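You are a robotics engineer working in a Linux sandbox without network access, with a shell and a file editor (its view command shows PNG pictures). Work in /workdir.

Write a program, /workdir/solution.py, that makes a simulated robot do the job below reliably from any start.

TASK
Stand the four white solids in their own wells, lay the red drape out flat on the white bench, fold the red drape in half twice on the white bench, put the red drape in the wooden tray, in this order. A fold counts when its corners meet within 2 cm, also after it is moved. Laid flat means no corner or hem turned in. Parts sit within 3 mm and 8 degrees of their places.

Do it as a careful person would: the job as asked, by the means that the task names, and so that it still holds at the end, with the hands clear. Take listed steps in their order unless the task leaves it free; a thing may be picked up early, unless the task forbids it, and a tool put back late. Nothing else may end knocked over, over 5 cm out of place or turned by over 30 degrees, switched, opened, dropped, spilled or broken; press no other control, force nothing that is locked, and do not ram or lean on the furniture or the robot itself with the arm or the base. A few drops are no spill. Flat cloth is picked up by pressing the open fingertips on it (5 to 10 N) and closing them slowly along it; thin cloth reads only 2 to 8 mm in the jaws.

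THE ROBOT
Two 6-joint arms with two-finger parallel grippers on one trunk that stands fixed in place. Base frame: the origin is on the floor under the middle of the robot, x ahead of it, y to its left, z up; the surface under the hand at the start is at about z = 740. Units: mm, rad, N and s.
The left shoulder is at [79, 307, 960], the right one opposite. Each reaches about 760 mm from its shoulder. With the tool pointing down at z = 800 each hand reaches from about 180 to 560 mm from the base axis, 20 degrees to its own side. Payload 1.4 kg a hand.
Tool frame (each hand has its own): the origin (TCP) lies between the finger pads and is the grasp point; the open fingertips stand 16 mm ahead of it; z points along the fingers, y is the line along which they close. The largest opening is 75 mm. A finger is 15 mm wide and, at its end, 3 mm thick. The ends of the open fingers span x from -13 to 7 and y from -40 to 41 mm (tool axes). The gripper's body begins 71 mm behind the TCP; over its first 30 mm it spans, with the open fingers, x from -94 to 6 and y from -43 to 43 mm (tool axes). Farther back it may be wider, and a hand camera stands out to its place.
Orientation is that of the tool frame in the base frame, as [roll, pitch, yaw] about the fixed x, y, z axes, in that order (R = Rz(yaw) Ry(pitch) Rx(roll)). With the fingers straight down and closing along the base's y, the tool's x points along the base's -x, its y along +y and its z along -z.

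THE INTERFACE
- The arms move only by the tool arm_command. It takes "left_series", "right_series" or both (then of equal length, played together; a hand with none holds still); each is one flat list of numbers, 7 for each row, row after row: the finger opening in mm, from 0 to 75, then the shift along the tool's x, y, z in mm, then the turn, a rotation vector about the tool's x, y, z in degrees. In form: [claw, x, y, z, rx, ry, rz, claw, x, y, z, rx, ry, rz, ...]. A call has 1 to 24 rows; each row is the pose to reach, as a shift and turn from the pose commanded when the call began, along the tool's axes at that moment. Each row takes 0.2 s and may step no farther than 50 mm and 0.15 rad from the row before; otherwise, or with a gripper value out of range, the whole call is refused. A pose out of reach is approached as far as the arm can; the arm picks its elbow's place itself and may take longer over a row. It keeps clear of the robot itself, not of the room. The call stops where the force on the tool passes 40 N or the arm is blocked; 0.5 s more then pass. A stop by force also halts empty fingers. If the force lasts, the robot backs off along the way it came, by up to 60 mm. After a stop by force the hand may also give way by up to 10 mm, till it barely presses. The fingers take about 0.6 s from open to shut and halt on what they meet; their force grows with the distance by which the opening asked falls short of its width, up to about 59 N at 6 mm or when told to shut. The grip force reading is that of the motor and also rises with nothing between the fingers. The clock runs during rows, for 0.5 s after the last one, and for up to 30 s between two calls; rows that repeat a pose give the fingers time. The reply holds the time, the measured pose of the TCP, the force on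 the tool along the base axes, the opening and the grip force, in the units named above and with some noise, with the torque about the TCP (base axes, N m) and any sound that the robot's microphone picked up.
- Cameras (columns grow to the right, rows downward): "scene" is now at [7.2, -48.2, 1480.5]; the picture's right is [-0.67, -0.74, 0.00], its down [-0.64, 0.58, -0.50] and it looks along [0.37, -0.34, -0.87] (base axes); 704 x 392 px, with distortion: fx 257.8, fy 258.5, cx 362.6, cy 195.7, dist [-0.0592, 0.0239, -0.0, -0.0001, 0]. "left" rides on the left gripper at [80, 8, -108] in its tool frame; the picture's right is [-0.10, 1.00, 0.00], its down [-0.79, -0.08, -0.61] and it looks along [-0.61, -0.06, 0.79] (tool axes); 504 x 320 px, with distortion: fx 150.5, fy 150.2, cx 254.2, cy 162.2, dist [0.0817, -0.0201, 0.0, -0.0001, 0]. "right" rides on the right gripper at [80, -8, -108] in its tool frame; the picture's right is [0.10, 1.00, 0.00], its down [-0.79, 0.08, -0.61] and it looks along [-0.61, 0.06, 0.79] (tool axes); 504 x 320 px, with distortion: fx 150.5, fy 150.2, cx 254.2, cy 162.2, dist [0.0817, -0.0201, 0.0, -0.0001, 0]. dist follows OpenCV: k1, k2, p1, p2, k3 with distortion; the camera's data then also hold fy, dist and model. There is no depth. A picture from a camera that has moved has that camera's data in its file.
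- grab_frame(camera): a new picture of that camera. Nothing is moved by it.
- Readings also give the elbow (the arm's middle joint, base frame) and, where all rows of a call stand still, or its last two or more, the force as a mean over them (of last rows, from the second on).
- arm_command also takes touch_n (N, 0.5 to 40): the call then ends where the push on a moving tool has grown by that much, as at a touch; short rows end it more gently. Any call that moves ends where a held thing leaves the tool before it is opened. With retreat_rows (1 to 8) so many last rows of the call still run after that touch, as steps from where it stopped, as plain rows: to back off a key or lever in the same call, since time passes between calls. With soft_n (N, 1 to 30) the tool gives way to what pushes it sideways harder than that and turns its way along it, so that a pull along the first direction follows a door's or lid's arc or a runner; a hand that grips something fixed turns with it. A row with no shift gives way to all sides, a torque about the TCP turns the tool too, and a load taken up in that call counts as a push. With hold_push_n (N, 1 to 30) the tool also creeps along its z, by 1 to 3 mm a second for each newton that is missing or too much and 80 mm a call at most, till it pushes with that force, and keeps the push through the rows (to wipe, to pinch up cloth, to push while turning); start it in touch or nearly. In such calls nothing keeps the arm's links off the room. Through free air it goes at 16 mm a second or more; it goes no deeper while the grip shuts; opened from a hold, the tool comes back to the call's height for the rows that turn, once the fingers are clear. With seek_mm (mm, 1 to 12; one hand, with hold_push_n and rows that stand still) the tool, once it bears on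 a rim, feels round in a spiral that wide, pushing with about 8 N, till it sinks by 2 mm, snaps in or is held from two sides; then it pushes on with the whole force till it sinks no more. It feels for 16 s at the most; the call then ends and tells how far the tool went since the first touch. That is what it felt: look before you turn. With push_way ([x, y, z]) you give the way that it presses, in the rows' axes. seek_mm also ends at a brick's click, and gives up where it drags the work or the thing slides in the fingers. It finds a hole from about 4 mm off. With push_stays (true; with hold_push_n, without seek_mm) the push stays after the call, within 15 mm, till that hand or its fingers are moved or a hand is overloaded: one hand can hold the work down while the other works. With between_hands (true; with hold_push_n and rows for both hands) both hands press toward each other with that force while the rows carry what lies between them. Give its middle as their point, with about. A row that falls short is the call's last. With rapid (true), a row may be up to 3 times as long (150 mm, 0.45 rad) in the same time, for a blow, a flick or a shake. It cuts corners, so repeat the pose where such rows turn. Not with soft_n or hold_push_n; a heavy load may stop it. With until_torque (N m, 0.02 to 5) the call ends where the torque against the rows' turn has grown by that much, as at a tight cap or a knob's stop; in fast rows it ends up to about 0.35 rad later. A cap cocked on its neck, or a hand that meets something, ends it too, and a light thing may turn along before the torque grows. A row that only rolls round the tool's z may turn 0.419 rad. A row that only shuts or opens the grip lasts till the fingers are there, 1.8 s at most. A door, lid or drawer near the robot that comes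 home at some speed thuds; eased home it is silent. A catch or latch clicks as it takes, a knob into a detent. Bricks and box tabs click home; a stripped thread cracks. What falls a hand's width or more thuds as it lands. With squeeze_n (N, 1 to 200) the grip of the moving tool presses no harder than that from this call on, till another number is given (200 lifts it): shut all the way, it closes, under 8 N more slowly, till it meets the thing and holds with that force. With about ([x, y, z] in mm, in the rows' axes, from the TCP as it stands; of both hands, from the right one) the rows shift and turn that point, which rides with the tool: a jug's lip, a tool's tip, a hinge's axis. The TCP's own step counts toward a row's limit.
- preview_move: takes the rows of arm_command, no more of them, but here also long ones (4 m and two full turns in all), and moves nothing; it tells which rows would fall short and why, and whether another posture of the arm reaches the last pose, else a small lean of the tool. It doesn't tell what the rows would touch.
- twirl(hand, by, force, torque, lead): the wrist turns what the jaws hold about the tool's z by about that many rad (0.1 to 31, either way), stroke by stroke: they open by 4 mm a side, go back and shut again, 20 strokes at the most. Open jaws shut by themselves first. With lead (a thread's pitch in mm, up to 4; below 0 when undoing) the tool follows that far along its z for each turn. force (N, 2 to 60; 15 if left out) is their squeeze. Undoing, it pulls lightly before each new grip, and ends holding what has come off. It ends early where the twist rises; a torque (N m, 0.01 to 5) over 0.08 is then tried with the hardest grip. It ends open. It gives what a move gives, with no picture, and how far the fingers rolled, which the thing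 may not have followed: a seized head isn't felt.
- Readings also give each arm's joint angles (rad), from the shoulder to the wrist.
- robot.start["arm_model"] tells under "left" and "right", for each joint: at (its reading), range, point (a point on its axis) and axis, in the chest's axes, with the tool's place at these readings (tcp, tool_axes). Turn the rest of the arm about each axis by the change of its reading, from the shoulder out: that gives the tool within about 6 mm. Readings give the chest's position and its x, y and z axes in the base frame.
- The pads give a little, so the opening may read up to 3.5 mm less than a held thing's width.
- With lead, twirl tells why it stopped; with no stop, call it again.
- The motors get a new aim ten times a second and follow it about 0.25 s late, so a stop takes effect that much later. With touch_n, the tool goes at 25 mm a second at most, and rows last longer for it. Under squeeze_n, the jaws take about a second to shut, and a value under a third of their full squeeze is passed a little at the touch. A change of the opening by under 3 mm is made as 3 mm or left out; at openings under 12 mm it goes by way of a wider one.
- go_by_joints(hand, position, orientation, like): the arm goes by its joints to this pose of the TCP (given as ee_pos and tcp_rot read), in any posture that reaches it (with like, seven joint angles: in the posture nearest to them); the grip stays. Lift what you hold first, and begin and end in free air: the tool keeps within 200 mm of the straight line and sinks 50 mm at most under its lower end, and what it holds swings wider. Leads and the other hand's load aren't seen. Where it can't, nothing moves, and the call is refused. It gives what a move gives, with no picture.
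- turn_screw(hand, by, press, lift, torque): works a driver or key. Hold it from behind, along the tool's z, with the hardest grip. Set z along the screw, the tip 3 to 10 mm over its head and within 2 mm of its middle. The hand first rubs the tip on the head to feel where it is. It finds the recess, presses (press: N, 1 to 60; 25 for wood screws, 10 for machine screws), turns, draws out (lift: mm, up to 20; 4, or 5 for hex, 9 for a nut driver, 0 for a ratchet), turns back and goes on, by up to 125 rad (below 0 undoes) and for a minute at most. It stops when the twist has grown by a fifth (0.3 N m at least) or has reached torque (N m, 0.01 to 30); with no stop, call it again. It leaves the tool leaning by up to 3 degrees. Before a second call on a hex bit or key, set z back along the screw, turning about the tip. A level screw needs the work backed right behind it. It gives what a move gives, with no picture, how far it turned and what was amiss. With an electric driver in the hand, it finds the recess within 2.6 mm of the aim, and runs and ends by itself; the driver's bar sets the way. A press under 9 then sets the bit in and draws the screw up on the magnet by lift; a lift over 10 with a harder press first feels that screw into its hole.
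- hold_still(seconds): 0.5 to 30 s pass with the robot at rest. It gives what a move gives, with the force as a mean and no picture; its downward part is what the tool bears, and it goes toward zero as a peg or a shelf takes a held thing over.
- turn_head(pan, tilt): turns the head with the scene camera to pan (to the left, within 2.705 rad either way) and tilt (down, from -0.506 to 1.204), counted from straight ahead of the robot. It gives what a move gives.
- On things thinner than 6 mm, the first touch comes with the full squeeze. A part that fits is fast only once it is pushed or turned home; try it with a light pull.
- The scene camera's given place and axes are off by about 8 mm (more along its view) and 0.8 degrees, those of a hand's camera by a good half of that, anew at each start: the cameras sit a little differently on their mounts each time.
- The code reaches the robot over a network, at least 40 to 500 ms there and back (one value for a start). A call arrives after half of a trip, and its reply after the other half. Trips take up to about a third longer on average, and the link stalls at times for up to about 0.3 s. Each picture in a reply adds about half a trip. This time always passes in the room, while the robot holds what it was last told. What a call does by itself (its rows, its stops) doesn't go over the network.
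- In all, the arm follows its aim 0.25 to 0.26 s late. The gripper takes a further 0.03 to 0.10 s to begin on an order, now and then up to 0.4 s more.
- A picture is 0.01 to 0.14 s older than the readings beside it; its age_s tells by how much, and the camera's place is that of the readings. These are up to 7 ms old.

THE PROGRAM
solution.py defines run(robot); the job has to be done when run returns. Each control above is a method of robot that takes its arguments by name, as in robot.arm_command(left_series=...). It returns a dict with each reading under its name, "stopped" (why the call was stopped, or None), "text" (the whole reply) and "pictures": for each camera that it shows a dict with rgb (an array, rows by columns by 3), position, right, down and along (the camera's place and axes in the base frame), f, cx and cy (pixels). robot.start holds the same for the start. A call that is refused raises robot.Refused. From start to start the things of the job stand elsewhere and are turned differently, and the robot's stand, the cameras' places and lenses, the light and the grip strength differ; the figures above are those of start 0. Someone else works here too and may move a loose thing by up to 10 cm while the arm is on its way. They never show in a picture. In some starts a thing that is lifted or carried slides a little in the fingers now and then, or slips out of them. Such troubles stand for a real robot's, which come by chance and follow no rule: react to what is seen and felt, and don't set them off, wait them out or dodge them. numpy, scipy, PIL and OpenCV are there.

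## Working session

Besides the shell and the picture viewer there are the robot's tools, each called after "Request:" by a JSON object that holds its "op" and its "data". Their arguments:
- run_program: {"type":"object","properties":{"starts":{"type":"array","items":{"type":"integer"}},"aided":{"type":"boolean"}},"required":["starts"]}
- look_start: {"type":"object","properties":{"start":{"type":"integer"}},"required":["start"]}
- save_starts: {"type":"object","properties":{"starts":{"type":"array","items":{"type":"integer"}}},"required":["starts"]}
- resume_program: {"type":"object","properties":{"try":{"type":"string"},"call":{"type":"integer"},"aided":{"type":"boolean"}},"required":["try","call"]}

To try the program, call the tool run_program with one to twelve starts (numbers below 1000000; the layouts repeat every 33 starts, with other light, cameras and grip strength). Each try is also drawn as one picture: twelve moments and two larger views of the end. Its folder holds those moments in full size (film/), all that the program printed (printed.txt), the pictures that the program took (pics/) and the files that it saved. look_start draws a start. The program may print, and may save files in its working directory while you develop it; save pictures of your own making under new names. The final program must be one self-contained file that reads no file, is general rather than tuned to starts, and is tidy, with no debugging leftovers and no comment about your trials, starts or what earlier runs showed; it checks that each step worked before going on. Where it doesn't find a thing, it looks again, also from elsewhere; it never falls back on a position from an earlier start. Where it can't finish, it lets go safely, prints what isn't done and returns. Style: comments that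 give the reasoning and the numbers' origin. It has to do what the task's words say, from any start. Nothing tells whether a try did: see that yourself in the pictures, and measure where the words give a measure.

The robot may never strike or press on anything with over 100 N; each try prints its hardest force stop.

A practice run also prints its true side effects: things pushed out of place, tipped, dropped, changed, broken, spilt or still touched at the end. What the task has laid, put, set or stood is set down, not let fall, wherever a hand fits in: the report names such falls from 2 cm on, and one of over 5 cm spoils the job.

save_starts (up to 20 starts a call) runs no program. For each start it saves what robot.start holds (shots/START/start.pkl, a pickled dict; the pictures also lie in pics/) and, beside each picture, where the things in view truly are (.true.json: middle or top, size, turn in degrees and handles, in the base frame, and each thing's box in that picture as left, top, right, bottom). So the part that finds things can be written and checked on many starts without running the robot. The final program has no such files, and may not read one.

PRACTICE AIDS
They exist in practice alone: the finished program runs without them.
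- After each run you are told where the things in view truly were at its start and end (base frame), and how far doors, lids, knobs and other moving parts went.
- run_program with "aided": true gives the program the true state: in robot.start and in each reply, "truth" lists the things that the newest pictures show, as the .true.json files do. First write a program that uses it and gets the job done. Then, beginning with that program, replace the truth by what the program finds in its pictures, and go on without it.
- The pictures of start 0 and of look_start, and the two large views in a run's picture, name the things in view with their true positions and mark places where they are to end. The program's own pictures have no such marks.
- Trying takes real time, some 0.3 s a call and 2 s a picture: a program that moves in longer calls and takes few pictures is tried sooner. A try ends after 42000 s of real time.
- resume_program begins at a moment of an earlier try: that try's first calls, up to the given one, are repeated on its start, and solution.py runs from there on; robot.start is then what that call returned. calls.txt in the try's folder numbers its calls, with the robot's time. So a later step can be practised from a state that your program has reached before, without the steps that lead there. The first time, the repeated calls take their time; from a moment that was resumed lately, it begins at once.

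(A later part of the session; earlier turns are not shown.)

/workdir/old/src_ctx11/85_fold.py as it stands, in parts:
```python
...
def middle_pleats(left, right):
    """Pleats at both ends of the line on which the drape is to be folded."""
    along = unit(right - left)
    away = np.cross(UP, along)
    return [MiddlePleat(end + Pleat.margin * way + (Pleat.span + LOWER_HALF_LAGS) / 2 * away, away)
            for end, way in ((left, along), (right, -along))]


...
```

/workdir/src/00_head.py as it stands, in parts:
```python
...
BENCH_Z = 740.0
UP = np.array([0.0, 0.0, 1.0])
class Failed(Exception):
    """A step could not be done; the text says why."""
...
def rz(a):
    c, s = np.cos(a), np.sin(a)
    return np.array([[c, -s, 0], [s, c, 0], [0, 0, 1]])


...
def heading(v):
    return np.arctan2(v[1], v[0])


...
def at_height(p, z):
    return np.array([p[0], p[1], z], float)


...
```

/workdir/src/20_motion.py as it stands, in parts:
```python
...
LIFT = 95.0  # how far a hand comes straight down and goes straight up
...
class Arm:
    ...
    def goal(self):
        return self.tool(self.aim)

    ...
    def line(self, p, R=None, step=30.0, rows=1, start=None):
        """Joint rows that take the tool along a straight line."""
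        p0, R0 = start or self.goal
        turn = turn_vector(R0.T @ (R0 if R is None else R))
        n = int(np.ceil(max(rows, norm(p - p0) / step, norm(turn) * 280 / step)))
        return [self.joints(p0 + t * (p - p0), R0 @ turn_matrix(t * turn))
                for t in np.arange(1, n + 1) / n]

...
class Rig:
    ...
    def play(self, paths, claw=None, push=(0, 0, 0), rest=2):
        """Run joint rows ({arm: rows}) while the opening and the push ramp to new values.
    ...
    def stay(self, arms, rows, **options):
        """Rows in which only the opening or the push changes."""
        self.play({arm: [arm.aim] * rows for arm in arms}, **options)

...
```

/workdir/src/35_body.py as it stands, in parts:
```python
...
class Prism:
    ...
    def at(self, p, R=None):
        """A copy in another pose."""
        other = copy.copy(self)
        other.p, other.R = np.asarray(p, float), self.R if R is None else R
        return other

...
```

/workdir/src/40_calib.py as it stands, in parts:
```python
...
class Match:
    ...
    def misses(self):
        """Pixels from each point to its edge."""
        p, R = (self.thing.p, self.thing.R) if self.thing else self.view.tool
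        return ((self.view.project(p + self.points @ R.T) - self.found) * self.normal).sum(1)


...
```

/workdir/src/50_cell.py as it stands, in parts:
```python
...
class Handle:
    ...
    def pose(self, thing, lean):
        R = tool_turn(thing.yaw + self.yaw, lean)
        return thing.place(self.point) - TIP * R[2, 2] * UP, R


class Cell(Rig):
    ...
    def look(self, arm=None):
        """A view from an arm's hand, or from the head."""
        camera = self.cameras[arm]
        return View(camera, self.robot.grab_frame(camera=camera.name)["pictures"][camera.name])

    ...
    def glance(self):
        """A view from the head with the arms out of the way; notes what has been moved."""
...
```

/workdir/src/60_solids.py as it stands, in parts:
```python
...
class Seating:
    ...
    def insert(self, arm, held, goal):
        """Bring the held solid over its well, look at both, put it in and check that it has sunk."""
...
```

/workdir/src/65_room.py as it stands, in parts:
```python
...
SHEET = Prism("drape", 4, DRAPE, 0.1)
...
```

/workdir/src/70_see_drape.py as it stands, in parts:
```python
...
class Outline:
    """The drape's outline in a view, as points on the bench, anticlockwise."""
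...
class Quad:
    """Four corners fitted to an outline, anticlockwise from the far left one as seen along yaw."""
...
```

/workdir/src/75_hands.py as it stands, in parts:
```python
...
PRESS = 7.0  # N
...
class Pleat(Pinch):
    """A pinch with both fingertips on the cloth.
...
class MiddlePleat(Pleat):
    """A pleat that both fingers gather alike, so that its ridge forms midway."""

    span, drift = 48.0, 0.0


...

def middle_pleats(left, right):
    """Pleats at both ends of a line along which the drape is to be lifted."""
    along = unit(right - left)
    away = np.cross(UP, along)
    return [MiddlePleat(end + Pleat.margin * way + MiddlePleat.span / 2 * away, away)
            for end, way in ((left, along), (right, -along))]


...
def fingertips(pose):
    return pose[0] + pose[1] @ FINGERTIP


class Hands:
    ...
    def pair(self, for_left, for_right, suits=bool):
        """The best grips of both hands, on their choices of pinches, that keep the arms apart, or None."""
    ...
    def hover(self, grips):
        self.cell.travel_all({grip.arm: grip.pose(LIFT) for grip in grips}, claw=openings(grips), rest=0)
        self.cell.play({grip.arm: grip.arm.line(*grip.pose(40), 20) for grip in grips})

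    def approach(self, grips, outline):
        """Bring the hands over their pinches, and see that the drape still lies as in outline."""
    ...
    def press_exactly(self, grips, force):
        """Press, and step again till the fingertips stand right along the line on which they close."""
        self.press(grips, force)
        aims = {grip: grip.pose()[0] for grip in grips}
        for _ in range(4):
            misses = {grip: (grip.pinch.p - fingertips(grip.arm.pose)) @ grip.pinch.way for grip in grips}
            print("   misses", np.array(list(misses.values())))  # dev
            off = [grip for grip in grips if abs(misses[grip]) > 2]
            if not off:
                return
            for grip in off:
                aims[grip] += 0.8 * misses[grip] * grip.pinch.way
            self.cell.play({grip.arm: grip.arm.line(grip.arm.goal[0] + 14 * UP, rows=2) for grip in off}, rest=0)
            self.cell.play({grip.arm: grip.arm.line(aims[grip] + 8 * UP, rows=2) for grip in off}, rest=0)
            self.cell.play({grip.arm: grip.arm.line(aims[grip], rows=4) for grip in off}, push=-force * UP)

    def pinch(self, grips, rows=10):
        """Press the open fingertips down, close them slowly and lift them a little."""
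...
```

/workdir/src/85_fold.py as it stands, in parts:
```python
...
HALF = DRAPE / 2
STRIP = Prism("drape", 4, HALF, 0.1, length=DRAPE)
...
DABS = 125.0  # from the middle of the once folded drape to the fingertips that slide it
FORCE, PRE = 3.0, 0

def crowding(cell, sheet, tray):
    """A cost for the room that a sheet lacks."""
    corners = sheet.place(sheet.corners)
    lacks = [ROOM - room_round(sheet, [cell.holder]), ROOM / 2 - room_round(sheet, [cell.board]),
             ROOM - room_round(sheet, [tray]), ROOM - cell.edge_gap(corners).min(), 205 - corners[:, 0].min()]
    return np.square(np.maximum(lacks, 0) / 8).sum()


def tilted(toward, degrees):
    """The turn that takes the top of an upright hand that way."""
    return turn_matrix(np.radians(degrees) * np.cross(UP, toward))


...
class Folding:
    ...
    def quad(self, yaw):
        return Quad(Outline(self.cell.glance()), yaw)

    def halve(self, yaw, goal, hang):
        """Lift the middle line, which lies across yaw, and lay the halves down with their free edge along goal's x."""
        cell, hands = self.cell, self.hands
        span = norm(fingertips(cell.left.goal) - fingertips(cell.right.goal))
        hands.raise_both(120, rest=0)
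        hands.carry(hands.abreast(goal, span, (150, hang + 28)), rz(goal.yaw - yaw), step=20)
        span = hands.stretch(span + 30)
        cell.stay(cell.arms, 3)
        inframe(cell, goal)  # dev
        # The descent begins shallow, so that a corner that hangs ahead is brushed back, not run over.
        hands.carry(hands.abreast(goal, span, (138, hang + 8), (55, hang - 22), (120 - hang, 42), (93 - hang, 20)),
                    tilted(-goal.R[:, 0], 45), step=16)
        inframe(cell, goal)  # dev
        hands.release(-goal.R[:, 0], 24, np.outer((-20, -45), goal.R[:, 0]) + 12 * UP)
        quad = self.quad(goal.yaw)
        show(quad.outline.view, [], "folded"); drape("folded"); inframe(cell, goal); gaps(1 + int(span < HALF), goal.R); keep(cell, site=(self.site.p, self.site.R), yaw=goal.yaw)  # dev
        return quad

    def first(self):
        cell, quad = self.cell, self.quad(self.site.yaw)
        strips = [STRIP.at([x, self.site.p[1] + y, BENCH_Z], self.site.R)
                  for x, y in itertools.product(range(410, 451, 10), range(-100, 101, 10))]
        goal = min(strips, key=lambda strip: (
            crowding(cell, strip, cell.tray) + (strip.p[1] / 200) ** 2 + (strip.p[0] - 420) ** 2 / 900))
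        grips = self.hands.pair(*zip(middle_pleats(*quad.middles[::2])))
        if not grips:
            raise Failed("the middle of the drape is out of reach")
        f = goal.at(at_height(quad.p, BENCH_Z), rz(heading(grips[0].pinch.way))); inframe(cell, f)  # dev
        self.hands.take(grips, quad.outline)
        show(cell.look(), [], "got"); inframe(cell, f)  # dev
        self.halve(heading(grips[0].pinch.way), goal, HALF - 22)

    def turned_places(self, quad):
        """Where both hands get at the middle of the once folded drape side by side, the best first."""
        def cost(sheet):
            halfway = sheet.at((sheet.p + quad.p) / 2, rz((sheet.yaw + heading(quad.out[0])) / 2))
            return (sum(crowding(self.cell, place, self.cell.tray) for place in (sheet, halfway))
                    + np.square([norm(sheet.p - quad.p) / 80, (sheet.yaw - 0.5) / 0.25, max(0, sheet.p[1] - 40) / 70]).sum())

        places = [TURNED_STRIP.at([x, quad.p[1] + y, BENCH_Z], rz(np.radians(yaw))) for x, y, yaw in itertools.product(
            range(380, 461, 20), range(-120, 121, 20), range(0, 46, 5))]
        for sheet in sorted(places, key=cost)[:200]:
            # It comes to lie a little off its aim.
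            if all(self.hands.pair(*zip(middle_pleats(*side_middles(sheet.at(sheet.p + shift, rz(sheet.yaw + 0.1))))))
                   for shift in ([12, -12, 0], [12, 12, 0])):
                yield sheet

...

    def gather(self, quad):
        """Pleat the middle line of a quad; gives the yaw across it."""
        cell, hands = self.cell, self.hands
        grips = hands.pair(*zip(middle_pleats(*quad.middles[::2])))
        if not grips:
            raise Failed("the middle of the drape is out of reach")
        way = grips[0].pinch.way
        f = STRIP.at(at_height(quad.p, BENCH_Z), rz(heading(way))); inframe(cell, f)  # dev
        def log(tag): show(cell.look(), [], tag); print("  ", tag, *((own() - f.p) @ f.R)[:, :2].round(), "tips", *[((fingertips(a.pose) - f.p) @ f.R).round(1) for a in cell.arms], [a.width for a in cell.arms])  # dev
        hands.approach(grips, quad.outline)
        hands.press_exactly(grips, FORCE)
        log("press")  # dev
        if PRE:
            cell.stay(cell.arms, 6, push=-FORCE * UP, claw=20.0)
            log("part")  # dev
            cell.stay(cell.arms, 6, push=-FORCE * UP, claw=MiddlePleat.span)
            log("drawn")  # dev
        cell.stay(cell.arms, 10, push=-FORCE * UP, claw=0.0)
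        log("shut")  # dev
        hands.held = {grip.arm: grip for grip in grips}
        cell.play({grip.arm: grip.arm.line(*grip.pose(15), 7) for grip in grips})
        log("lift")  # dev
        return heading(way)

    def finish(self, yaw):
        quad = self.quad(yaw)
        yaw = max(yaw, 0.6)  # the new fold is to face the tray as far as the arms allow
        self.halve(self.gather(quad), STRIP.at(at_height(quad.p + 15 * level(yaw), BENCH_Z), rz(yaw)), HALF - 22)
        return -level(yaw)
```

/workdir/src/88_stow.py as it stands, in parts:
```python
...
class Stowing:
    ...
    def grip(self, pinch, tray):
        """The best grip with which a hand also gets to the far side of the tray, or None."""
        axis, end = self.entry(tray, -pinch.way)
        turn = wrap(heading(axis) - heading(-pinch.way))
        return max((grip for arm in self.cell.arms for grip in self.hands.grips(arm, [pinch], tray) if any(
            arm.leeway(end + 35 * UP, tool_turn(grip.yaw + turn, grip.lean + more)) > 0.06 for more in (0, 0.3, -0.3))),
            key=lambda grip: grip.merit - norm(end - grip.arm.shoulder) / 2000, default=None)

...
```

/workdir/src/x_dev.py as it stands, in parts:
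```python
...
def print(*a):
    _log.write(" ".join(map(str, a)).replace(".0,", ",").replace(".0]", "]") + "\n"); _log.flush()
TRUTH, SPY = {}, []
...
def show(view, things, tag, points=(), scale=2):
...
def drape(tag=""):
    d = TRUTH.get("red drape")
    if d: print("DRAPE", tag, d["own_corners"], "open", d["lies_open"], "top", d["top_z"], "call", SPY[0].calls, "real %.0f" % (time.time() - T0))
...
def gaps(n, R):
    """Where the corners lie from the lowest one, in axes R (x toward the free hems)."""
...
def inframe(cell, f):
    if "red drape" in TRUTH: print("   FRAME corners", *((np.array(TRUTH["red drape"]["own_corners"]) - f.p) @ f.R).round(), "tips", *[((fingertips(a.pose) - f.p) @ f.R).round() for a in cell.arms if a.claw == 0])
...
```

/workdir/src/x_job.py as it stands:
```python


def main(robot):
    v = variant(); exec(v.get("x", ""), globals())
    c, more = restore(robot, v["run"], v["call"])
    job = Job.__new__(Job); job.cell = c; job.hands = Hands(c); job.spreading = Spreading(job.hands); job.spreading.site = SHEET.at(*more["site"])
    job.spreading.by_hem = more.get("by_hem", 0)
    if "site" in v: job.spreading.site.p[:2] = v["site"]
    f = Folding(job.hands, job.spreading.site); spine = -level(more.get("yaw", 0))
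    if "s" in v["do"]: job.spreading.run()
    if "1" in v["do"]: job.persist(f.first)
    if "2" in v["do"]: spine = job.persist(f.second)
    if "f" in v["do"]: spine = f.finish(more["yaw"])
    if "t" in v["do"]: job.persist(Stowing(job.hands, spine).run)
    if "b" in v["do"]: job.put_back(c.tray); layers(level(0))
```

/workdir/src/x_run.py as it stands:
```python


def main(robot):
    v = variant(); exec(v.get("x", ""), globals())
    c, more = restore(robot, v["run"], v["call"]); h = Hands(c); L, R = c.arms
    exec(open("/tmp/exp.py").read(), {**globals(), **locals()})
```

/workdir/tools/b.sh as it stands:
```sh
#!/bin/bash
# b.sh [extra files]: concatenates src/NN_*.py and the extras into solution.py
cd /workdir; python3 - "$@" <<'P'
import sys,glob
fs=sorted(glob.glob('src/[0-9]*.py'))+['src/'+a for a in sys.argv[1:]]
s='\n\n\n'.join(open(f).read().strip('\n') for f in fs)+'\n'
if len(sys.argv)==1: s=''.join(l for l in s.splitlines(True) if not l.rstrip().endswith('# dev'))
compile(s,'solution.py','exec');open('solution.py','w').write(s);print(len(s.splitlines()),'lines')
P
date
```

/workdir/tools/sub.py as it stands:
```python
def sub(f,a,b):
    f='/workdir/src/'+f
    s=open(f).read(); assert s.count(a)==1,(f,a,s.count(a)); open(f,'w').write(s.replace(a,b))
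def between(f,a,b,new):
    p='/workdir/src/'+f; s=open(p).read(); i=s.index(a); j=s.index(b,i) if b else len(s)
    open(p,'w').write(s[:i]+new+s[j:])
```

```bash
cd /workdir; cat tools/sub.py; cat >> src/x_dev.py <<'E'
FRAME = []
def trace(cell, tag, frame=None, look=None):
    """Corners in their own order, in a frame."""
    if frame is not None: FRAME[:] = [frame]
    if "red drape" not in TRUTH: return
    f = FRAME[0]
    if look is not False: show(cell.look(*([look] if look else [])), [], tag)
    o = (np.array(TRUTH["red drape"]["own_corners"], float) - f.p) @ f.R
    s = lambda v: ",".join("%d" % round(x) for x in v)
    print("T", tag, "x", s(o[:, 0]), "y", s(o[:, 1]), "z", s(o[:, 2]), "top %d" % (TRUTH["red drape"]["top_z"] - 740), *["tip %s w%.1f" % (s((fingertips(a.pose) - f.p) @ f.R), a.width) for a in cell.arms if a.pose[0][2] < 800 or a.claw == 0],
          "WORST %d" % cdist(o, o).max() if cdist(o, o).max() < 100 else "")
E
python3 - <<'P'
import sys; sys.path.insert(0,'tools')
from sub import *
between('85_fold.py','    def gather(self, quad):','    def finish(self, yaw):','''    def gather(self, quad):
        """Pleat the middle line of a quad; gives the yaw across it."""
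        cell, hands = self.cell, self.hands
        grips = hands.pair(*zip(middle_pleats(*quad.middles[::2])))
        if not grips:
            raise Failed("the middle of the drape is out of reach")
        way = grips[0].pinch.way
        trace(cell, "before", STRIP.at(at_height(quad.p, BENCH_Z), rz(heading(way))), False)  # dev
        hands.approach(grips, quad.outline)
        hands.press_exactly(grips, FORCE)
        trace(cell, "press")  # dev
        if PRE:
            cell.stay(cell.arms, 6, push=-FORCE * UP, claw=17.0)
            trace(cell, "part")  # dev
        cell.stay(cell.arms, 10 - 5 * bool(PRE), push=-(PRE or FORCE) * UP, claw=0.0)
        trace(cell, "shut")  # dev
        hands.held = {grip.arm: grip for grip in grips}
        cell.play({grip.arm: grip.arm.line(*grip.pose(15), 7) for grip in grips})
        return heading(way)

''')
sub('85_fold.py','FORCE, PRE = 3.0, 0','FORCE, PRE = 7.0, 0')
sub('85_fold.py','''        cell.stay(cell.arms, 3)
        inframe(cell, goal)  # dev''','''        cell.stay(cell.arms, 3)
        trace(cell, "hang", goal)  # dev''')
sub('85_fold.py','''                    tilted(-goal.R[:, 0], 45), step=16)
        inframe(cell, goal)  # dev''','''                    tilted(-goal.R[:, 0], 45), step=16)
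        trace(cell, "laid")  # dev''')
sub('85_fold.py','drape("folded"); inframe(cell, goal); gaps(1 + int(span < HALF), goal.R); keep','trace(cell, "folded", look=False); keep')
P
grep -n "def between" -A8 tools/sub.py; grep -n "def look" -A22 src/50_cell.py; grep -n "def glance" -A22 src/50_cell.py; tools/b.sh x_dev.py x_job.py
cat > /tmp/variants <<'E'
run="099_start5",call=204,do="f",x="FORCE=7;PRE=7"
run="099_start5",call=204,do="f",x="FORCE=7;PRE=2"
E
```

```text
def sub(f,a,b):
    f='/workdir/src/'+f
    s=open(f).read(); assert s.count(a)==1,(f,a,s.count(a)); open(f,'w').write(s.replace(a,b))
def between(f,a,b,new):
    p='/workdir/src/'+f; s=open(p).read(); i=s.index(a); j=s.index(b,i) if b else len(s)
    open(p,'w').write(s[:i]+new+s[j:])
4:def between(f,a,b,new):
5-    p='/workdir/src/'+f; s=open(p).read(); i=s.index(a); j=s.index(b,i) if b else len(s)
6-    open(p,'w').write(s[:i]+new+s[j:])
87:    def look(self, arm=None):
88-        """A view from an arm's hand, or from the head."""
89-        camera = self.cameras[arm]
90-        return View(camera, self.robot.grab_frame(camera=camera.name)["pictures"][camera.name])
91-
92-    def wall_gap(self, centres, radii):
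93-        """Clearance of balls from the bench's back edge, where the wall is."""
94-        return (self.bench.across / 2 - (centres - self.bench.p) @ self.bench.R[:, 0] - radii).min()
95-
96-    def edge_gap(self, points):
97-        """How far points lie inside the bench's outline."""
98-        return (self.bench.depths - (points - self.bench.p) @ self.bench.R @ self.bench.faces.T).min(-1)
99-
100-    def nearest_arm(self, p):
101-        return min(self.arms, key=lambda arm: norm(p - arm.shoulder))
102-
103-    def obstacles(self, but=None):
104-        things = [self.holder, self.tray, self.board, self.heap, *self.solids.values()]
105-        return [thing for thing in things if thing and (not but or thing.name != but.name)]
106-
107-    def ease(self, arm, p, R, balls, obstacles):
108-        """The least margin of a pose and of the way up from it: 0 for none, near 1 for ample."""
109-        if R[2, 2] > -0.4 or norm(p - arm.shoulder) > 780:
199:    def glance(self):
200-        """A view from the head with the arms out of the way; notes what has been moved."""
201-        self.park(self.arms)
202-        view = self.look()
203-        for arm in self.arms:
204-            view.mask_arm(arm)
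205-        self.heap = find_heap(view)
206-        for thing in (self.holder, self.tray):
207-            found = refind_wood(thing, view, [self.solids[name] for name in self.seated])
208-            if found and norm(found.p - thing.p) > 12:
209-                self.note_moved(thing, found)
210-        return view
211-
212-    def neighbours(self, thing):
213-        """What stays where it is when the holder or the tray is shifted."""
214-        return [other for other in self.obstacles(but=thing) if thing.gap(at_height(other.p, thing.p[2])) > 0]
215-
216-    def handles(self, thing):
217-        """Where the holder or the tray can be gripped, in its own axes: fingertip place, yaw, width."""
218-        sides = np.arange(4) * np.pi / 2
219-        if thing is self.tray:
220-            walls = [(rz(side) @ [along, 137, -2], side, 5.0) for side in sides for along in range(-105, 106, 35)]
221-        else:
3075 lines
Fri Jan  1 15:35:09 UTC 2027
```

Request:
{"op": "resume_program", "data": {"try": "099_start5", "call": 204, "aided": true}}

```text
start 5: the program ran to its end; ended at 491 s after 43 calls; force stops 0; side effects: drape tray was pushed out of place; picture: runs/100_start5/film.png
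truly, at the start (base frame, mm): wooden holder middle [525.0, 409.0, 752.0], turned 157.0 degrees; white cube middle [226.0, 429.0, 770.0], turned -84.0 degrees; white cylinder middle [306.0, 437.0, 783.0], turned -84.0 degrees; white six-sided prism middle [318.0, 531.0, 779.0], turned -72.0 degrees; white ball middle [217.0, 512.0, 774.0], turned -84.0 degrees; red drape middle [380.0, 161.0, 762.0], its own corners [[400.0, 188.0, 740.0], [295.0, 250.0, 741.0], [379.0, 95.0, 741.0], [499.0, 101.0, 743.0]], 23% lying open; white bench top [496.0, 140.0, 740.0], turned 90.0 degrees; drape tray top [319.0, -105.0, 745.0], turned -96.0 degrees; wooden tray middle [319.0, -105.0, 754.0], turned -96.0 degrees; parts board middle [261.0, 475.0, 747.0], turned -84.0 degrees
truly, at the end (base frame, mm): wooden holder middle [525.0, 409.0, 752.0], turned 157.0 degrees; white cube middle [226.0, 429.0, 770.0], turned -84.0 degrees; white cylinder middle [306.0, 437.0, 783.0], turned -84.0 degrees; white six-sided prism middle [318.0, 531.0, 779.0], turned -72.0 degrees; white ball middle [217.0, 512.0, 774.0], turned -84.0 degrees; red drape middle [427.0, 79.0, 744.0], its own corners [[561.0, 58.0, 741.0], [559.0, 64.0, 742.0], [545.0, 31.0, 741.0], [555.0, 65.0, 741.0]], 27% lying open; white bench top [496.0, 140.0, 740.0], turned 90.0 degrees; drape tray top [320.0, -306.0, 745.0], turned -95.0 degrees; parts board middle [261.0, 475.0, 747.0], turned -84.0 degrees
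```

Request:
{"op": "resume_program", "data": {"try": "099_start5", "call": 204, "aided": true}}

```text
start 5: the program ran to its end; ended at 471 s after 34 calls; force stops 0; side effects: drape tray was pushed out of place; picture: runs/101_start5/film.png
truly, at the start (base frame, mm): wooden holder middle [525.0, 409.0, 752.0], turned 157.0 degrees; white cube middle [226.0, 429.0, 770.0], turned -84.0 degrees; white cylinder middle [306.0, 437.0, 783.0], turned -84.0 degrees; white six-sided prism middle [318.0, 531.0, 779.0], turned -72.0 degrees; white ball middle [217.0, 512.0, 774.0], turned -84.0 degrees; red drape middle [380.0, 161.0, 762.0], its own corners [[400.0, 188.0, 740.0], [295.0, 250.0, 741.0], [379.0, 95.0, 741.0], [499.0, 101.0, 743.0]], 23% lying open; white bench top [496.0, 140.0, 740.0], turned 90.0 degrees; drape tray top [319.0, -105.0, 745.0], turned -96.0 degrees; wooden tray middle [319.0, -105.0, 754.0], turned -96.0 degrees; parts board middle [261.0, 475.0, 747.0], turned -84.0 degrees
truly, at the end (base frame, mm): wooden holder middle [525.0, 409.0, 752.0], turned 157.0 degrees; white cube middle [226.0, 429.0, 770.0], turned -84.0 degrees; white cylinder middle [306.0, 437.0, 783.0], turned -84.0 degrees; white six-sided prism middle [318.0, 531.0, 779.0], turned -72.0 degrees; white ball middle [217.0, 512.0, 774.0], turned -84.0 degrees; red drape middle [426.0, 109.0, 747.0], its own corners [[551.0, 179.0, 741.0], [555.0, 51.0, 741.0], [552.0, 46.0, 741.0], [472.0, 128.0, 741.0]], 31% lying open; white bench top [496.0, 140.0, 740.0], turned 90.0 degrees; drape tray top [320.0, -306.0, 745.0], turned -95.0 degrees; parts board middle [261.0, 475.0, 747.0], turned -84.0 degrees
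```

```bash
cd /workdir; for d in runs/10[01]_*; do echo == $d; grep -E "^T |VARIANT|misses|real|Error|Failed" $d/log.txt; done
```

```text
== runs/100_start5
VARIANT run="099_start5",call=204,do="f",x="FORCE=7;PRE=7"
T before x 199,180,-196,-194 y -93,-98,-97,-90 z 1,1,2,1 top 16 tip -252,557,246 w0.0 tip -652,-323,226 w0.0 
   misses [6.3 4.1]
   misses [-1.9 -3.7]
   misses [-1.9  5.4]
   misses [-2.2 -2.6]
T press x 200,180,-195,-194 y -92,-98,-93,-88 z 1,1,2,1 top 16 tip -4,85,0 w47.4 tip -1,-79,0 w48.0 
T part x 183,167,-171,-175 y -97,-98,-97,-92 z 2,2,2,1 top 20 tip -2,83,0 w17.1 tip 0,-77,0 w17.1 
T shut x 177,161,-154,-173 y -101,-102,-110,-94 z 2,2,1,1 top 24 tip -1,83,0 w2.5 tip 1,-77,0 w3.4 
T hang x 155,153,142,144 y -105,-101,-113,-94 z 27,44,39,22 top 217 tip 159,82,198 w2.2 tip 148,-82,207 w3.4 WORST 25
T laid x 90,92,62,89 y -99,-93,-112,-90 z 2,2,1,1 top 42 tip -89,79,28 w2.2 tip -83,-81,22 w3.4 WORST 34
T folded x 90,92,62,89 y -99,-92,-112,-89 z 1,2,1,1 top 26 WORST 35
real 337
== runs/101_start5
VARIANT run="099_start5",call=204,do="f",x="FORCE=7;PRE=2"
T before x 199,181,-196,-194 y -93,-97,-97,-91 z 1,1,2,1 top 16 tip -253,557,246 w0.0 tip -651,-324,226 w0.0 
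   misses [5.1 4.3]
   misses [-0.5 -1.8]
T press x 200,181,-195,-194 y -92,-96,-96,-91 z 1,1,2,1 top 16 tip 0,86,0 w45.9 tip 2,-81,0 w48.0 
T part x 188,171,-179,-179 y -89,-93,-94,-91 z 2,1,2,1 top 21 tip 1,85,0 w17.1 tip 3,-82,0 w16.4 
T shut x 188,171,-173,-178 y -89,-93,-96,-89 z 2,1,2,1 top 22 tip 1,84,1 w3.4 tip 3,-80,2 w1.9 
T hang x 173,150,148,82 y -23,-90,-93,11 z 1,42,22,1 top 216 tip 158,84,200 w3.4 tip 149,-86,205 w1.9 
T laid x 150,82,77,57 y 7,-101,-104,9 z 1,1,1,1 top 39 tip -89,82,26 w3.4 tip -86,-85,18 w1.9 
T folded x 150,82,76,56 y 7,-101,-103,9 z 1,1,1,1 top 31 
real 183
```

```bash
cd /workdir
python3 - <<'P'
import sys; sys.path.insert(0,'tools')
from sub import *
sub('75_hands.py','''def middle_pleats(left, right):''','''def middle_pleats(left, right, margins=(Pleat.margin, Pleat.margin)):''')
sub('75_hands.py','''    return [MiddlePleat(end + Pleat.margin * way + MiddlePleat.span / 2 * away, away)
            for end, way in ((left, along), (right, -along))]''','''    return [MiddlePleat(end + margin * way + MiddlePleat.span / 2 * away, away)
            for end, way, margin in zip((left, right), (along, -along), margins)]''')
sub('75_hands.py','abs(misses[grip]) > 2]','abs(misses[grip]) > 3.5]')
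sub('75_hands.py','aims[grip] += 0.8 *','aims[grip] += 0.6 *')
sub('75_hands.py','span, drift = 48.0, 0.0','span, drift = 50.0, 0.0')
sub('85_fold.py','''        grips = hands.pair(*zip(middle_pleats(*quad.middles[::2])))
        if not grips:
            raise Failed("the middle of the drape is out of reach")
        way =''','''        grips = hands.pair(*zip(middle_pleats(*quad.middles[::2], MARGINS)))
        if not grips:
            raise Failed("the middle of the drape is out of reach")
        way =''')
sub('85_fold.py','FORCE, PRE = 7.0, 0','FORCE, PRE, MARGINS = 7.0, 2, (16, 32)')
sub('85_fold.py','trace(cell, "part")','trace(cell, "part", look=cell.right)')
sub('85_fold.py','trace(cell, "shut")','trace(cell, "shut", look=cell.right)')
sub('85_fold.py','''        trace(cell, "press")  # dev\n''','''        trace(cell, "press", look=False)  # dev\n''')
sub('85_fold.py','''        trace(cell, "laid")  # dev\n''','')
P
tools/b.sh x_dev.py x_job.py
cat > /tmp/variants <<'E'
run="099_start5",call=204,do="f",x="PRE=2"
run="099_start5",call=204,do="f",x="PRE=0.01"
run="099_start5",call=204,do="f",x="PRE=3.5"
E
cat > tools/t.sh <<'E'
#!/bin/bash
# t.sh N... : trace lines of runs
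cd /workdir; for n in "$@"; do for d in runs/${n}_*; do echo == $d; grep -E "^T |VARIANT|misses|^real|Error|Failed|again|anew|Giving|^  !" $d/log.txt | sed 's/ tip -\?[0-9]*,-\?[0-9]*,2[2-9][0-9] w0.0//g; s/VARIANT run=//' | cut -c1-170; done; done; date
E
chmod +x tools/t.sh
```

```text
3074 lines
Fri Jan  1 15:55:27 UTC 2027
```

Request:
{"op": "resume_program", "data": {"try": "099_start5", "call": 204, "aided": true}}

```text
start 5: the program ran to its end; ended at 481 s after 32 calls; force stops 0; side effects: drape tray was pushed out of place; picture: runs/102_start5/film.png
truly, at the start (base frame, mm): wooden holder middle [525.0, 409.0, 752.0], turned 157.0 degrees; white cube middle [226.0, 429.0, 770.0], turned -84.0 degrees; white cylinder middle [306.0, 437.0, 783.0], turned -84.0 degrees; white six-sided prism middle [318.0, 531.0, 779.0], turned -72.0 degrees; white ball middle [217.0, 512.0, 774.0], turned -84.0 degrees; red drape middle [380.0, 161.0, 762.0], its own corners [[400.0, 188.0, 740.0], [295.0, 250.0, 741.0], [379.0, 95.0, 741.0], [499.0, 101.0, 743.0]], 23% lying open; white bench top [496.0, 140.0, 740.0], turned 90.0 degrees; drape tray top [319.0, -105.0, 745.0], turned -96.0 degrees; wooden tray middle [319.0, -105.0, 754.0], turned -96.0 degrees; parts board middle [261.0, 475.0, 747.0], turned -84.0 degrees
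truly, at the end (base frame, mm): wooden holder middle [525.0, 409.0, 752.0], turned 157.0 degrees; white cube middle [226.0, 429.0, 770.0], turned -84.0 degrees; white cylinder middle [306.0, 437.0, 783.0], turned -84.0 degrees; white six-sided prism middle [318.0, 531.0, 779.0], turned -72.0 degrees; white ball middle [217.0, 512.0, 774.0], turned -84.0 degrees; red drape middle [433.0, 71.0, 743.0], its own corners [[569.0, 49.0, 742.0], [552.0, 46.0, 743.0], [551.0, 35.0, 741.0], [561.0, 52.0, 741.0]], 26% lying open; white bench top [496.0, 140.0, 740.0], turned 90.0 degrees; drape tray top [320.0, -306.0, 745.0], turned -95.0 degrees; parts board middle [261.0, 475.0, 747.0], turned -84.0 degrees
```

Request:
{"op": "resume_program", "data": {"try": "099_start5", "call": 204, "aided": true}}

```text
start 5: the program ran to its end; ended at 478 s after 32 calls; force stops 0; side effects: drape tray was pushed out of place; picture: runs/103_start5/film.png
truly, at the start (base frame, mm): wooden holder middle [525.0, 409.0, 752.0], turned 157.0 degrees; white cube middle [226.0, 429.0, 770.0], turned -84.0 degrees; white cylinder middle [306.0, 437.0, 783.0], turned -84.0 degrees; white six-sided prism middle [318.0, 531.0, 779.0], turned -72.0 degrees; white ball middle [217.0, 512.0, 774.0], turned -84.0 degrees; red drape middle [380.0, 161.0, 762.0], its own corners [[400.0, 188.0, 740.0], [295.0, 250.0, 741.0], [379.0, 95.0, 741.0], [499.0, 101.0, 743.0]], 23% lying open; white bench top [496.0, 140.0, 740.0], turned 90.0 degrees; drape tray top [319.0, -105.0, 745.0], turned -96.0 degrees; wooden tray middle [319.0, -105.0, 754.0], turned -96.0 degrees; parts board middle [261.0, 475.0, 747.0], turned -84.0 degrees
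truly, at the end (base frame, mm): wooden holder middle [525.0, 409.0, 752.0], turned 157.0 degrees; white cube middle [226.0, 429.0, 770.0], turned -84.0 degrees; white cylinder middle [306.0, 437.0, 783.0], turned -84.0 degrees; white six-sided prism middle [318.0, 531.0, 779.0], turned -72.0 degrees; white ball middle [217.0, 512.0, 774.0], turned -84.0 degrees; red drape middle [432.0, 98.0, 752.0], its own corners [[553.0, 157.0, 741.0], [560.0, 45.0, 741.0], [556.0, 47.0, 741.0], [518.0, 122.0, 741.0]], 29% lying open; white bench top [496.0, 140.0, 740.0], turned 90.0 degrees; drape tray top [320.0, -306.0, 745.0], turned -95.0 degrees; parts board middle [261.0, 475.0, 747.0], turned -84.0 degrees
```

Request:
{"op": "resume_program", "data": {"try": "099_start5", "call": 204, "aided": true}}

```text
start 5: the program ran to its end; ended at 477 s after 32 calls; force stops 0; side effects: drape tray was pushed out of place; picture: runs/104_start5/film.png
truly, at the start (base frame, mm): wooden holder middle [525.0, 409.0, 752.0], turned 157.0 degrees; white cube middle [226.0, 429.0, 770.0], turned -84.0 degrees; white cylinder middle [306.0, 437.0, 783.0], turned -84.0 degrees; white six-sided prism middle [318.0, 531.0, 779.0], turned -72.0 degrees; white ball middle [217.0, 512.0, 774.0], turned -84.0 degrees; red drape middle [380.0, 161.0, 762.0], its own corners [[400.0, 188.0, 740.0], [295.0, 250.0, 741.0], [379.0, 95.0, 741.0], [499.0, 101.0, 743.0]], 23% lying open; white bench top [496.0, 140.0, 740.0], turned 90.0 degrees; drape tray top [319.0, -105.0, 745.0], turned -96.0 degrees; wooden tray middle [319.0, -105.0, 754.0], turned -96.0 degrees; parts board middle [261.0, 475.0, 747.0], turned -84.0 degrees
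truly, at the end (base frame, mm): wooden holder middle [525.0, 409.0, 752.0], turned 157.0 degrees; white cube middle [226.0, 429.0, 770.0], turned -84.0 degrees; white cylinder middle [306.0, 437.0, 783.0], turned -84.0 degrees; white six-sided prism middle [318.0, 531.0, 779.0], turned -72.0 degrees; white ball middle [217.0, 512.0, 774.0], turned -84.0 degrees; red drape middle [433.0, 71.0, 744.0], its own corners [[566.0, 41.0, 741.0], [558.0, 37.0, 742.0], [558.0, 40.0, 741.0], [555.0, 52.0, 742.0]], 26% lying open; white bench top [496.0, 140.0, 740.0], turned 90.0 degrees; drape tray top [320.0, -306.0, 745.0], turned -95.0 degrees; parts board middle [261.0, 475.0, 747.0], turned -84.0 degrees
```

```bash
cd /workdir; tools/t.sh 102 103 104; cat tools/tipview.py; ls runs/102*/dbg*pkl
```

```text
== runs/102_start5
"099_start5",call=204,do="f",x="PRE=2"
T before x 199,181,-196,-194 y -93,-97,-97,-91 z 1,1,2,1 top 16 
   misses [4.3 2.9]
   misses [0.9 3. ]
T press x 200,181,-196,-194 y -92,-97,-96,-91 z 1,1,2,1 top 16 tip -1,83,1 w49.6 tip -3,-66,0 w49.9 
T part x 187,169,-177,-175 y -93,-96,-96,-93 z 1,1,2,1 top 20 tip 1,80,1 w17.1 tip -1,-64,0 w17.1 
T shut x 182,165,-175,-175 y -96,-99,-95,-91 z 1,1,2,1 top 21 tip 1,80,2 w3.7 tip 0,-63,2 w2.5 
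T hang x 141,142,131,132 y -106,-99,-98,-98 z 15,40,19,16 top 215 tip 160,74,200 w3.7 tip 147,-77,203 w2.5 WORST 26
T folded x 92,76,69,87 y -111,-103,-112,-104 z 2,3,1,1 top 18 WORST 22
real 189
== runs/103_start5
"099_start5",call=204,do="f",x="PRE=0.01"
T before x 199,181,-196,-194 y -93,-97,-97,-91 z 1,1,2,1 top 16 
   misses [3.6 5.2]
   misses [1.2 1.1]
T press x 200,180,-196,-194 y -92,-97,-96,-91 z 1,1,2,1 top 16 tip -1,86,1 w49.6 tip -1,-62,0 w49.9 
T part x 199,181,-177,-186 y -79,-92,-94,-82 z 2,1,2,1 top 22 tip 1,83,1 w16.7 tip 3,-59,0 w17.1 
T shut x 199,180,-175,-186 y -79,-93,-93,-80 z 2,1,2,1 top 23 tip 2,82,2 w3.4 tip 3,-59,3 w1.9 
T hang x 197,139,135,125 y -8,-87,-104,-30 z 1,31,20,1 top 213 tip 162,73,198 w3.4 tip 149,-73,204 w1.9 
T folded x 140,82,80,91 y -12,-109,-105,-21 z 1,1,1,1 top 47 
real 190
== runs/104_start5
"099_start5",call=204,do="f",x="PRE=3.5"
T before x 199,181,-196,-194 y -93,-97,-97,-91 z 1,1,2,1 top 16 
   misses [4.4 4.4]
   misses [ 1.2 -1.7]
T press x 200,180,-196,-194 y -92,-97,-96,-91 z 1,1,2,1 top 16 tip -1,84,1 w49.6 tip 2,-62,0 w49.9 
T part x 185,167,-174,-173 y -95,-96,-100,-95 z 2,1,2,1 top 23 tip 1,81,1 w17.4 tip 3,-61,0 w17.1 
T shut x 182,165,-173,-173 y -97,-99,-98,-94 z 1,1,2,1 top 24 tip 0,80,1 w3.1 tip 3,-61,1 w3.4 
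T hang x 151,149,137,141 y -115,-114,-110,-101 z 26,43,25,28 top 220 tip 161,72,199 w3.1 tip 149,-74,207 w3.1 WORST 21
T folded x 85,76,78,82 y -115,-114,-112,-100 z 1,2,1,2 top 19 WORST 15
real 199
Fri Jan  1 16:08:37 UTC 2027
"""tipview.py cols px half files: the camera's own view, cropped round the first shown point"""
import sys
exec(open('/workdir/tools/lib.py').read())
cols,px,half=map(int,sys.argv[1:4]); ims=[]
for f in sys.argv[4:]:
    v,_,P,T=load_dbg(f[:-4]+'.pkl')
    c=v.project(np.reshape(P[0],(-1,3)))[0]; k=px/(2*half)
    im=cv2.warpAffine(np.uint8(np.clip(v.colour[...,::-1],0,1.1)**.6*235),np.array([[k,0,px/2-k*c[0]],[0,k,px/2-k*c[1]]]),(px,px),flags=cv2.INTER_CUBIC)
    cv2.putText(im,f[5:8]+f.split('dbg')[1][:-4],(3,12),0,.4,(0,160,0)); ims.append(im)
ims+=[np.zeros_like(ims[0])]*(-len(ims)%cols)
cv2.imwrite('/workdir/v/a.png',np.vstack([np.hstack(ims[i:i+cols]) for i in range(0,len(ims),cols)]))
runs/102_start5/dbg_222_part.pkl
runs/102_start5/dbg_224_shut.pkl
runs/102_start5/dbg_230_hang.pkl
runs/102_start5/dbg_236_folded.pkl
```

```bash
cd /workdir; grep -h "widths" runs/082_start5/log.txt runs/091_start5/log.txt runs/07[4-9]*/log.txt runs/08[01]*/log.txt | tr -d '\n' | sed 's/   widths//g; s/ call [0-9]*//g'
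cat > /tmp/exp.py <<'E'
quad = Quad(Outline(c.glance()), more["yaw"])
way = middle_pleats(*quad.middles[::2])[0].way
trace(c, "before", STRIP.at(at_height(quad.p, BENCH_Z), rz(heading(way))), False)
for d in (-65, 2, 69):
    grips = h.pair(*zip(middle_pleats(*(quad.middles[::2] + d * way), (16, v.get("inset", 32)))))
    if not grips: print("no grips", d); continue
    F = v["F"]
    if d == -65: h.hover(grips)
    else: c.play({g.arm: g.arm.line(*g.pose(35), 25) for g in grips}, rest=0)
    h.press_exactly(grips, F)
    if v.get("lead"):
        c.stay([L], 5, push=-F * UP, claw=17.0, rest=0)
    c.stay(c.arms, 6, push=-F * UP, claw=17.0)
    c.stay(c.arms, 5, push=-3.5 * UP, claw=0.0)
    trace(c, "shut%d" % d, look=R)
    c.stay(c.arms, 2, push=-5 * UP, rest=0)
    c.stay(c.arms, 6, push=-5 * UP, claw=54.0, rest=1)
    c.play({g.arm: g.arm.line(*g.pose(35), 15) for g in grips}, rest=0)
    trace(c, "open", look=R)
E
tools/b.sh x_dev.py x_run.py
cat > /tmp/variants <<'E'
run="099_start5",call=204,F=11
run="099_start5",call=204,F=7,lead=1
E
```

```text
 [2.2, 2.2] [1.9, 1.9] [1.9, 1.9] [1.9, 2.5] [1.9, 1.9] [2.5] [2.2] [1.9] [2.8] [11.2, 2] [2.4, 2] [2, 2] [2.4, 2.6] [2.6] [1.9] [2.6] [2.2] [2, 2.2] [1.6, 1.6] [1.8, 2] [1.8, 2] [1.6, 2.2] [1.6, 0.9] [0, 1.8] [2.3] [2.3, 2.5] [0, 2.3] [1.6] [1.4, 2] [1.6, 2.3] [1.8, 2] [2, 1.6] [2.2, 2.2] [2.3, 1.9] [10.6, 11] [1.5, 11] [2.7, 1.5] [1.9, 1.9] [1.9, 1.9] [1.9, 2.3]3065 lines
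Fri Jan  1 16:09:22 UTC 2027
```

Request:
{"op": "resume_program", "data": {"try": "099_start5", "call": 204, "aided": true}}

```text
start 5: the program ran to its end; ended at 472 s after 36 calls; force stops 0; side effects: drape tray was pushed out of place; picture: runs/105_start5/film.png
truly, at the start (base frame, mm): wooden holder middle [525.0, 409.0, 752.0], turned 157.0 degrees; white cube middle [226.0, 429.0, 770.0], turned -84.0 degrees; white cylinder middle [306.0, 437.0, 783.0], turned -84.0 degrees; white six-sided prism middle [318.0, 531.0, 779.0], turned -72.0 degrees; white ball middle [217.0, 512.0, 774.0], turned -84.0 degrees; red drape middle [380.0, 161.0, 762.0], its own corners [[400.0, 188.0, 740.0], [295.0, 250.0, 741.0], [379.0, 95.0, 741.0], [499.0, 101.0, 743.0]], 23% lying open; white bench top [496.0, 140.0, 740.0], turned 90.0 degrees; drape tray top [319.0, -105.0, 745.0], turned -96.0 degrees; wooden tray middle [319.0, -105.0, 754.0], turned -96.0 degrees; parts board middle [261.0, 475.0, 747.0], turned -84.0 degrees
truly, at the end (base frame, mm): wooden holder middle [525.0, 409.0, 752.0], turned 157.0 degrees; white cube middle [226.0, 429.0, 770.0], turned -84.0 degrees; white cylinder middle [306.0, 437.0, 783.0], turned -84.0 degrees; red drape middle [411.0, 75.0, 743.0], its own corners [[628.0, 81.0, 742.0], [595.0, 48.0, 741.0], [283.0, -84.0, 742.0], [281.0, -82.0, 741.0]], 48% lying open; white bench top [496.0, 140.0, 740.0], turned 90.0 degrees; drape tray top [320.0, -306.0, 745.0], turned -95.0 degrees; parts board middle [261.0, 475.0, 747.0], turned -84.0 degrees; wooden tray middle [320.0, -306.0, 754.0], turned -95.0 degrees
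```

Request:
{"op": "resume_program", "data": {"try": "099_start5", "call": 204, "aided": true}}

```text
start 5: the program ran to its end; ended at 482 s after 39 calls; force stops 0; side effects: drape tray was pushed out of place; picture: runs/106_start5/film.png
truly, at the start (base frame, mm): wooden holder middle [525.0, 409.0, 752.0], turned 157.0 degrees; white cube middle [226.0, 429.0, 770.0], turned -84.0 degrees; white cylinder middle [306.0, 437.0, 783.0], turned -84.0 degrees; white six-sided prism middle [318.0, 531.0, 779.0], turned -72.0 degrees; white ball middle [217.0, 512.0, 774.0], turned -84.0 degrees; red drape middle [380.0, 161.0, 762.0], its own corners [[400.0, 188.0, 740.0], [295.0, 250.0, 741.0], [379.0, 95.0, 741.0], [499.0, 101.0, 743.0]], 23% lying open; white bench top [496.0, 140.0, 740.0], turned 90.0 degrees; drape tray top [319.0, -105.0, 745.0], turned -96.0 degrees; wooden tray middle [319.0, -105.0, 754.0], turned -96.0 degrees; parts board middle [261.0, 475.0, 747.0], turned -84.0 degrees
truly, at the end (base frame, mm): wooden holder middle [525.0, 409.0, 752.0], turned 157.0 degrees; white cube middle [226.0, 429.0, 770.0], turned -84.0 degrees; white cylinder middle [306.0, 437.0, 783.0], turned -84.0 degrees; red drape middle [404.0, 71.0, 743.0], its own corners [[617.0, 59.0, 742.0], [593.0, 36.0, 741.0], [276.0, -83.0, 742.0], [264.0, -81.0, 741.0]], 49% lying open; white bench top [496.0, 140.0, 740.0], turned 90.0 degrees; drape tray top [320.0, -306.0, 745.0], turned -95.0 degrees; parts board middle [261.0, 475.0, 747.0], turned -84.0 degrees; wooden tray middle [320.0, -306.0, 754.0], turned -95.0 degrees
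```

```bash
cd /workdir; tools/t.sh 105 106 | grep -v misses; grep -h "no grips" runs/10[56]*/log.txt
```

```text
== runs/105_start5
"099_start5",call=204,F=11
T before x 199,181,-196,-194 y -93,-97,-97,-91 z 1,1,2,1 top 16 
T shut-65 x 183,151,-172,-170 y -91,-108,-98,-95 z 2,1,2,1 top 22 tip -66,82,2 w5.0 tip -59,-62,2 w2.8 
T open x 189,156,-202,-200 y -90,-108,-87,-84 z 2,1,2,1 top 23 tip -59,71,45 w54.2 tip -68,-63,37 w53.6 
T shut2 x 171,124,-187,-187 y -86,-103,-96,-93 z 2,1,2,1 top 24 tip 2,80,1 w2.5 tip 0,-62,1 w3.1 
T open x 191,148,-191,-192 y -86,-102,-93,-90 z 2,1,2,1 top 18 tip 9,71,40 w53.6 tip 5,-65,39 w53.9 
real 199
== runs/106_start5
"099_start5",call=204,F=7,lead=1
T before x 199,181,-196,-194 y -93,-97,-97,-90 z 1,1,2,1 top 16 
T shut-65 x 196,179,-174,-186 y -77,-88,-96,-87 z 1,1,2,1 top 22 tip -65,82,1 w4.0 tip -62,-62,2 w2.2 
T open x 185,167,-200,-212 y -90,-99,-87,-76 z 1,1,2,1 top 18 tip -60,69,42 w53.9 tip -68,-63,37 w53.9 
T shut2 x 162,129,-184,-194 y -97,-109,-95,-90 z 2,1,2,1 top 26 tip 2,81,1 w3.7 tip 2,-65,2 w2.2 
T open x 172,141,-197,-207 y -101,-112,-89,-82 z 2,1,2,1 top 20 tip 4,75,40 w53.9 tip 8,-67,42 w53.9 
real 263
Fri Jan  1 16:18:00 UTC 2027
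no grips 69
no grips 69
```

```bash
cd /workdir
python3 - <<'P'
import sys; sys.path.insert(0,'tools')
from sub import *
between('85_fold.py','    def first(self):','    def turned_places','''    def score(self, quad):
        """Crease the near hem, so that it will rise with the layer above it for the second fold.

        The first fold turns this half over, and the foot of a pleat becomes a crest.
        """
        cell, hands, along = self.cell, self.hands, np.cross(UP, quad.out[1])
        pleats = [MiddlePleat(quad.middles[1] - 26 * quad.out[1] + (side * RIDGE + MiddlePleat.span / 2) * along, along)
                  for side in (1, -1)]
        grip = max((grip for arm in cell.arms for grip in hands.grips(arm, pleats)[:1]),
                   key=lambda grip: grip.merit, default=None)
        if not grip:
            raise Failed("the near hem is out of reach")
        trace(cell, "flat", SHEET.at(at_height(quad.p, BENCH_Z), rz(heading(-quad.out[1]))), False)  # dev
        hands.approach([grip], quad.outline)
        hands.press_exactly([grip], PRESS)
        cell.stay([grip.arm], 7, push=-PRESS * UP, claw=14.0)
        trace(cell, "scored", look=grip.arm)  # dev
        cell.stay([grip.arm], 7, push=-PRESS * UP, claw=MiddlePleat.span - 3)
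        cell.play({grip.arm: grip.arm.line(*grip.pose(LIFT), 15)}, rest=0)
        trace(cell, "drawn", look=grip.arm)  # dev

    def first(self):
        self.score(self.quad(self.site.yaw))
        cell, quad = self.cell, self.quad(self.site.yaw)
        strips = [STRIP.at([x, self.site.p[1] + y, BENCH_Z], self.site.R)
                  for x, y in itertools.product(range(410, 451, 10), range(-100, 101, 10))]
        goal = min(strips, key=lambda strip: (
            crowding(cell, strip, cell.tray) + (strip.p[1] / 200) ** 2 + (strip.p[0] - 420) ** 2 / 900))
        self.halve(self.gather(quad, 16, PRESS), goal, HALF - 22)

''')
between('85_fold.py','    def gather(self, quad):','    def finish(self, yaw):','''    def gather(self, quad, margin, force):
        """Pleat the middle line of a quad; gives the yaw across it."""
        cell, hands = self.cell, self.hands
        grips = hands.pair(*zip(middle_pleats(*quad.middles[::2], (Pleat.margin, margin))))
        if not grips:
            raise Failed("the middle of the drape is out of reach")
        way = grips[0].pinch.way
        trace(cell, "before", STRIP.at(at_height(quad.p, BENCH_Z), rz(heading(way))), False)  # dev
        hands.approach(grips, quad.outline)
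        hands.press_exactly(grips, force)
        cell.stay(cell.arms, 6, push=-force * UP, claw=17.0)
        trace(cell, "part", look=cell.right)  # dev
        cell.stay(cell.arms, 5, push=-EASED * UP, claw=0.0)
        trace(cell, "shut", look=cell.right)  # dev
        hands.held = {grip.arm: grip for grip in grips}
        cell.play({grip.arm: grip.arm.line(*grip.pose(15), 7) for grip in grips})
        return heading(way)

''')
sub('85_fold.py','self.halve(self.gather(quad), STRIP','self.halve(self.gather(quad, MARGIN, FORCE), STRIP')
sub('85_fold.py','FORCE, PRE, MARGINS = 7.0, 2, (16, 32)','FORCE, EASED, MARGIN = 5.0, 3.0, 30\nRIDGE = 16.7')
P
tools/b.sh x_dev.py x_job.py; ls runs/082_start5/keep*
cat > /tmp/variants <<'E'
run="082_start5",call=167,do="12"
E
```

```text
3089 lines
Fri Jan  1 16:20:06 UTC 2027
runs/082_start5/keep_047.pkl
runs/082_start5/keep_062.pkl
runs/082_start5/keep_093.pkl
runs/082_start5/keep_109.pkl
runs/082_start5/keep_124.pkl
runs/082_start5/keep_150.pkl
runs/082_start5/keep_167.pkl
runs/082_start5/keep_196.pkl
runs/082_start5/keep_212.pkl
runs/082_start5/keep_239.pkl
runs/082_start5/keep_240.pkl
```

Request:
{"op": "resume_program", "data": {"try": "082_start5", "call": 167, "aided": true}}

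```text
start 5: the program ran to its end; ended at 498 s after 91 calls; force stops 1, the hardest at 40 N; side effects: drape tray was pushed out of place; picture: runs/107_start5/film.png
truly, at the start (base frame, mm): wooden holder middle [525.0, 409.0, 752.0], turned 157.0 degrees; white cube middle [226.0, 429.0, 770.0], turned -84.0 degrees; white cylinder middle [306.0, 437.0, 783.0], turned -84.0 degrees; white six-sided prism middle [318.0, 531.0, 779.0], turned -72.0 degrees; white ball middle [217.0, 512.0, 774.0], turned -84.0 degrees; red drape middle [380.0, 161.0, 762.0], its own corners [[400.0, 188.0, 740.0], [295.0, 250.0, 741.0], [379.0, 95.0, 741.0], [499.0, 101.0, 743.0]], 23% lying open; white bench top [496.0, 140.0, 740.0], turned 90.0 degrees; drape tray top [319.0, -105.0, 745.0], turned -96.0 degrees; wooden tray middle [319.0, -105.0, 754.0], turned -96.0 degrees; parts board middle [261.0, 475.0, 747.0], turned -84.0 degrees
truly, at the end (base frame, mm): wooden holder middle [525.0, 409.0, 752.0], turned 157.0 degrees; white cube middle [226.0, 429.0, 770.0], turned -84.0 degrees; white cylinder middle [306.0, 437.0, 783.0], turned -84.0 degrees; white six-sided prism middle [318.0, 531.0, 779.0], turned -72.0 degrees; white ball middle [217.0, 512.0, 774.0], turned -84.0 degrees; red drape middle [432.0, 106.0, 750.0], its own corners [[564.0, 162.0, 741.0], [561.0, 40.0, 741.0], [551.0, 50.0, 741.0], [440.0, 120.0, 740.0]], 31% lying open; white bench top [496.0, 140.0, 740.0], turned 90.0 degrees; drape tray top [320.0, -306.0, 745.0], turned -95.0 degrees; parts board middle [261.0, 475.0, 747.0], turned -84.0 degrees
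```

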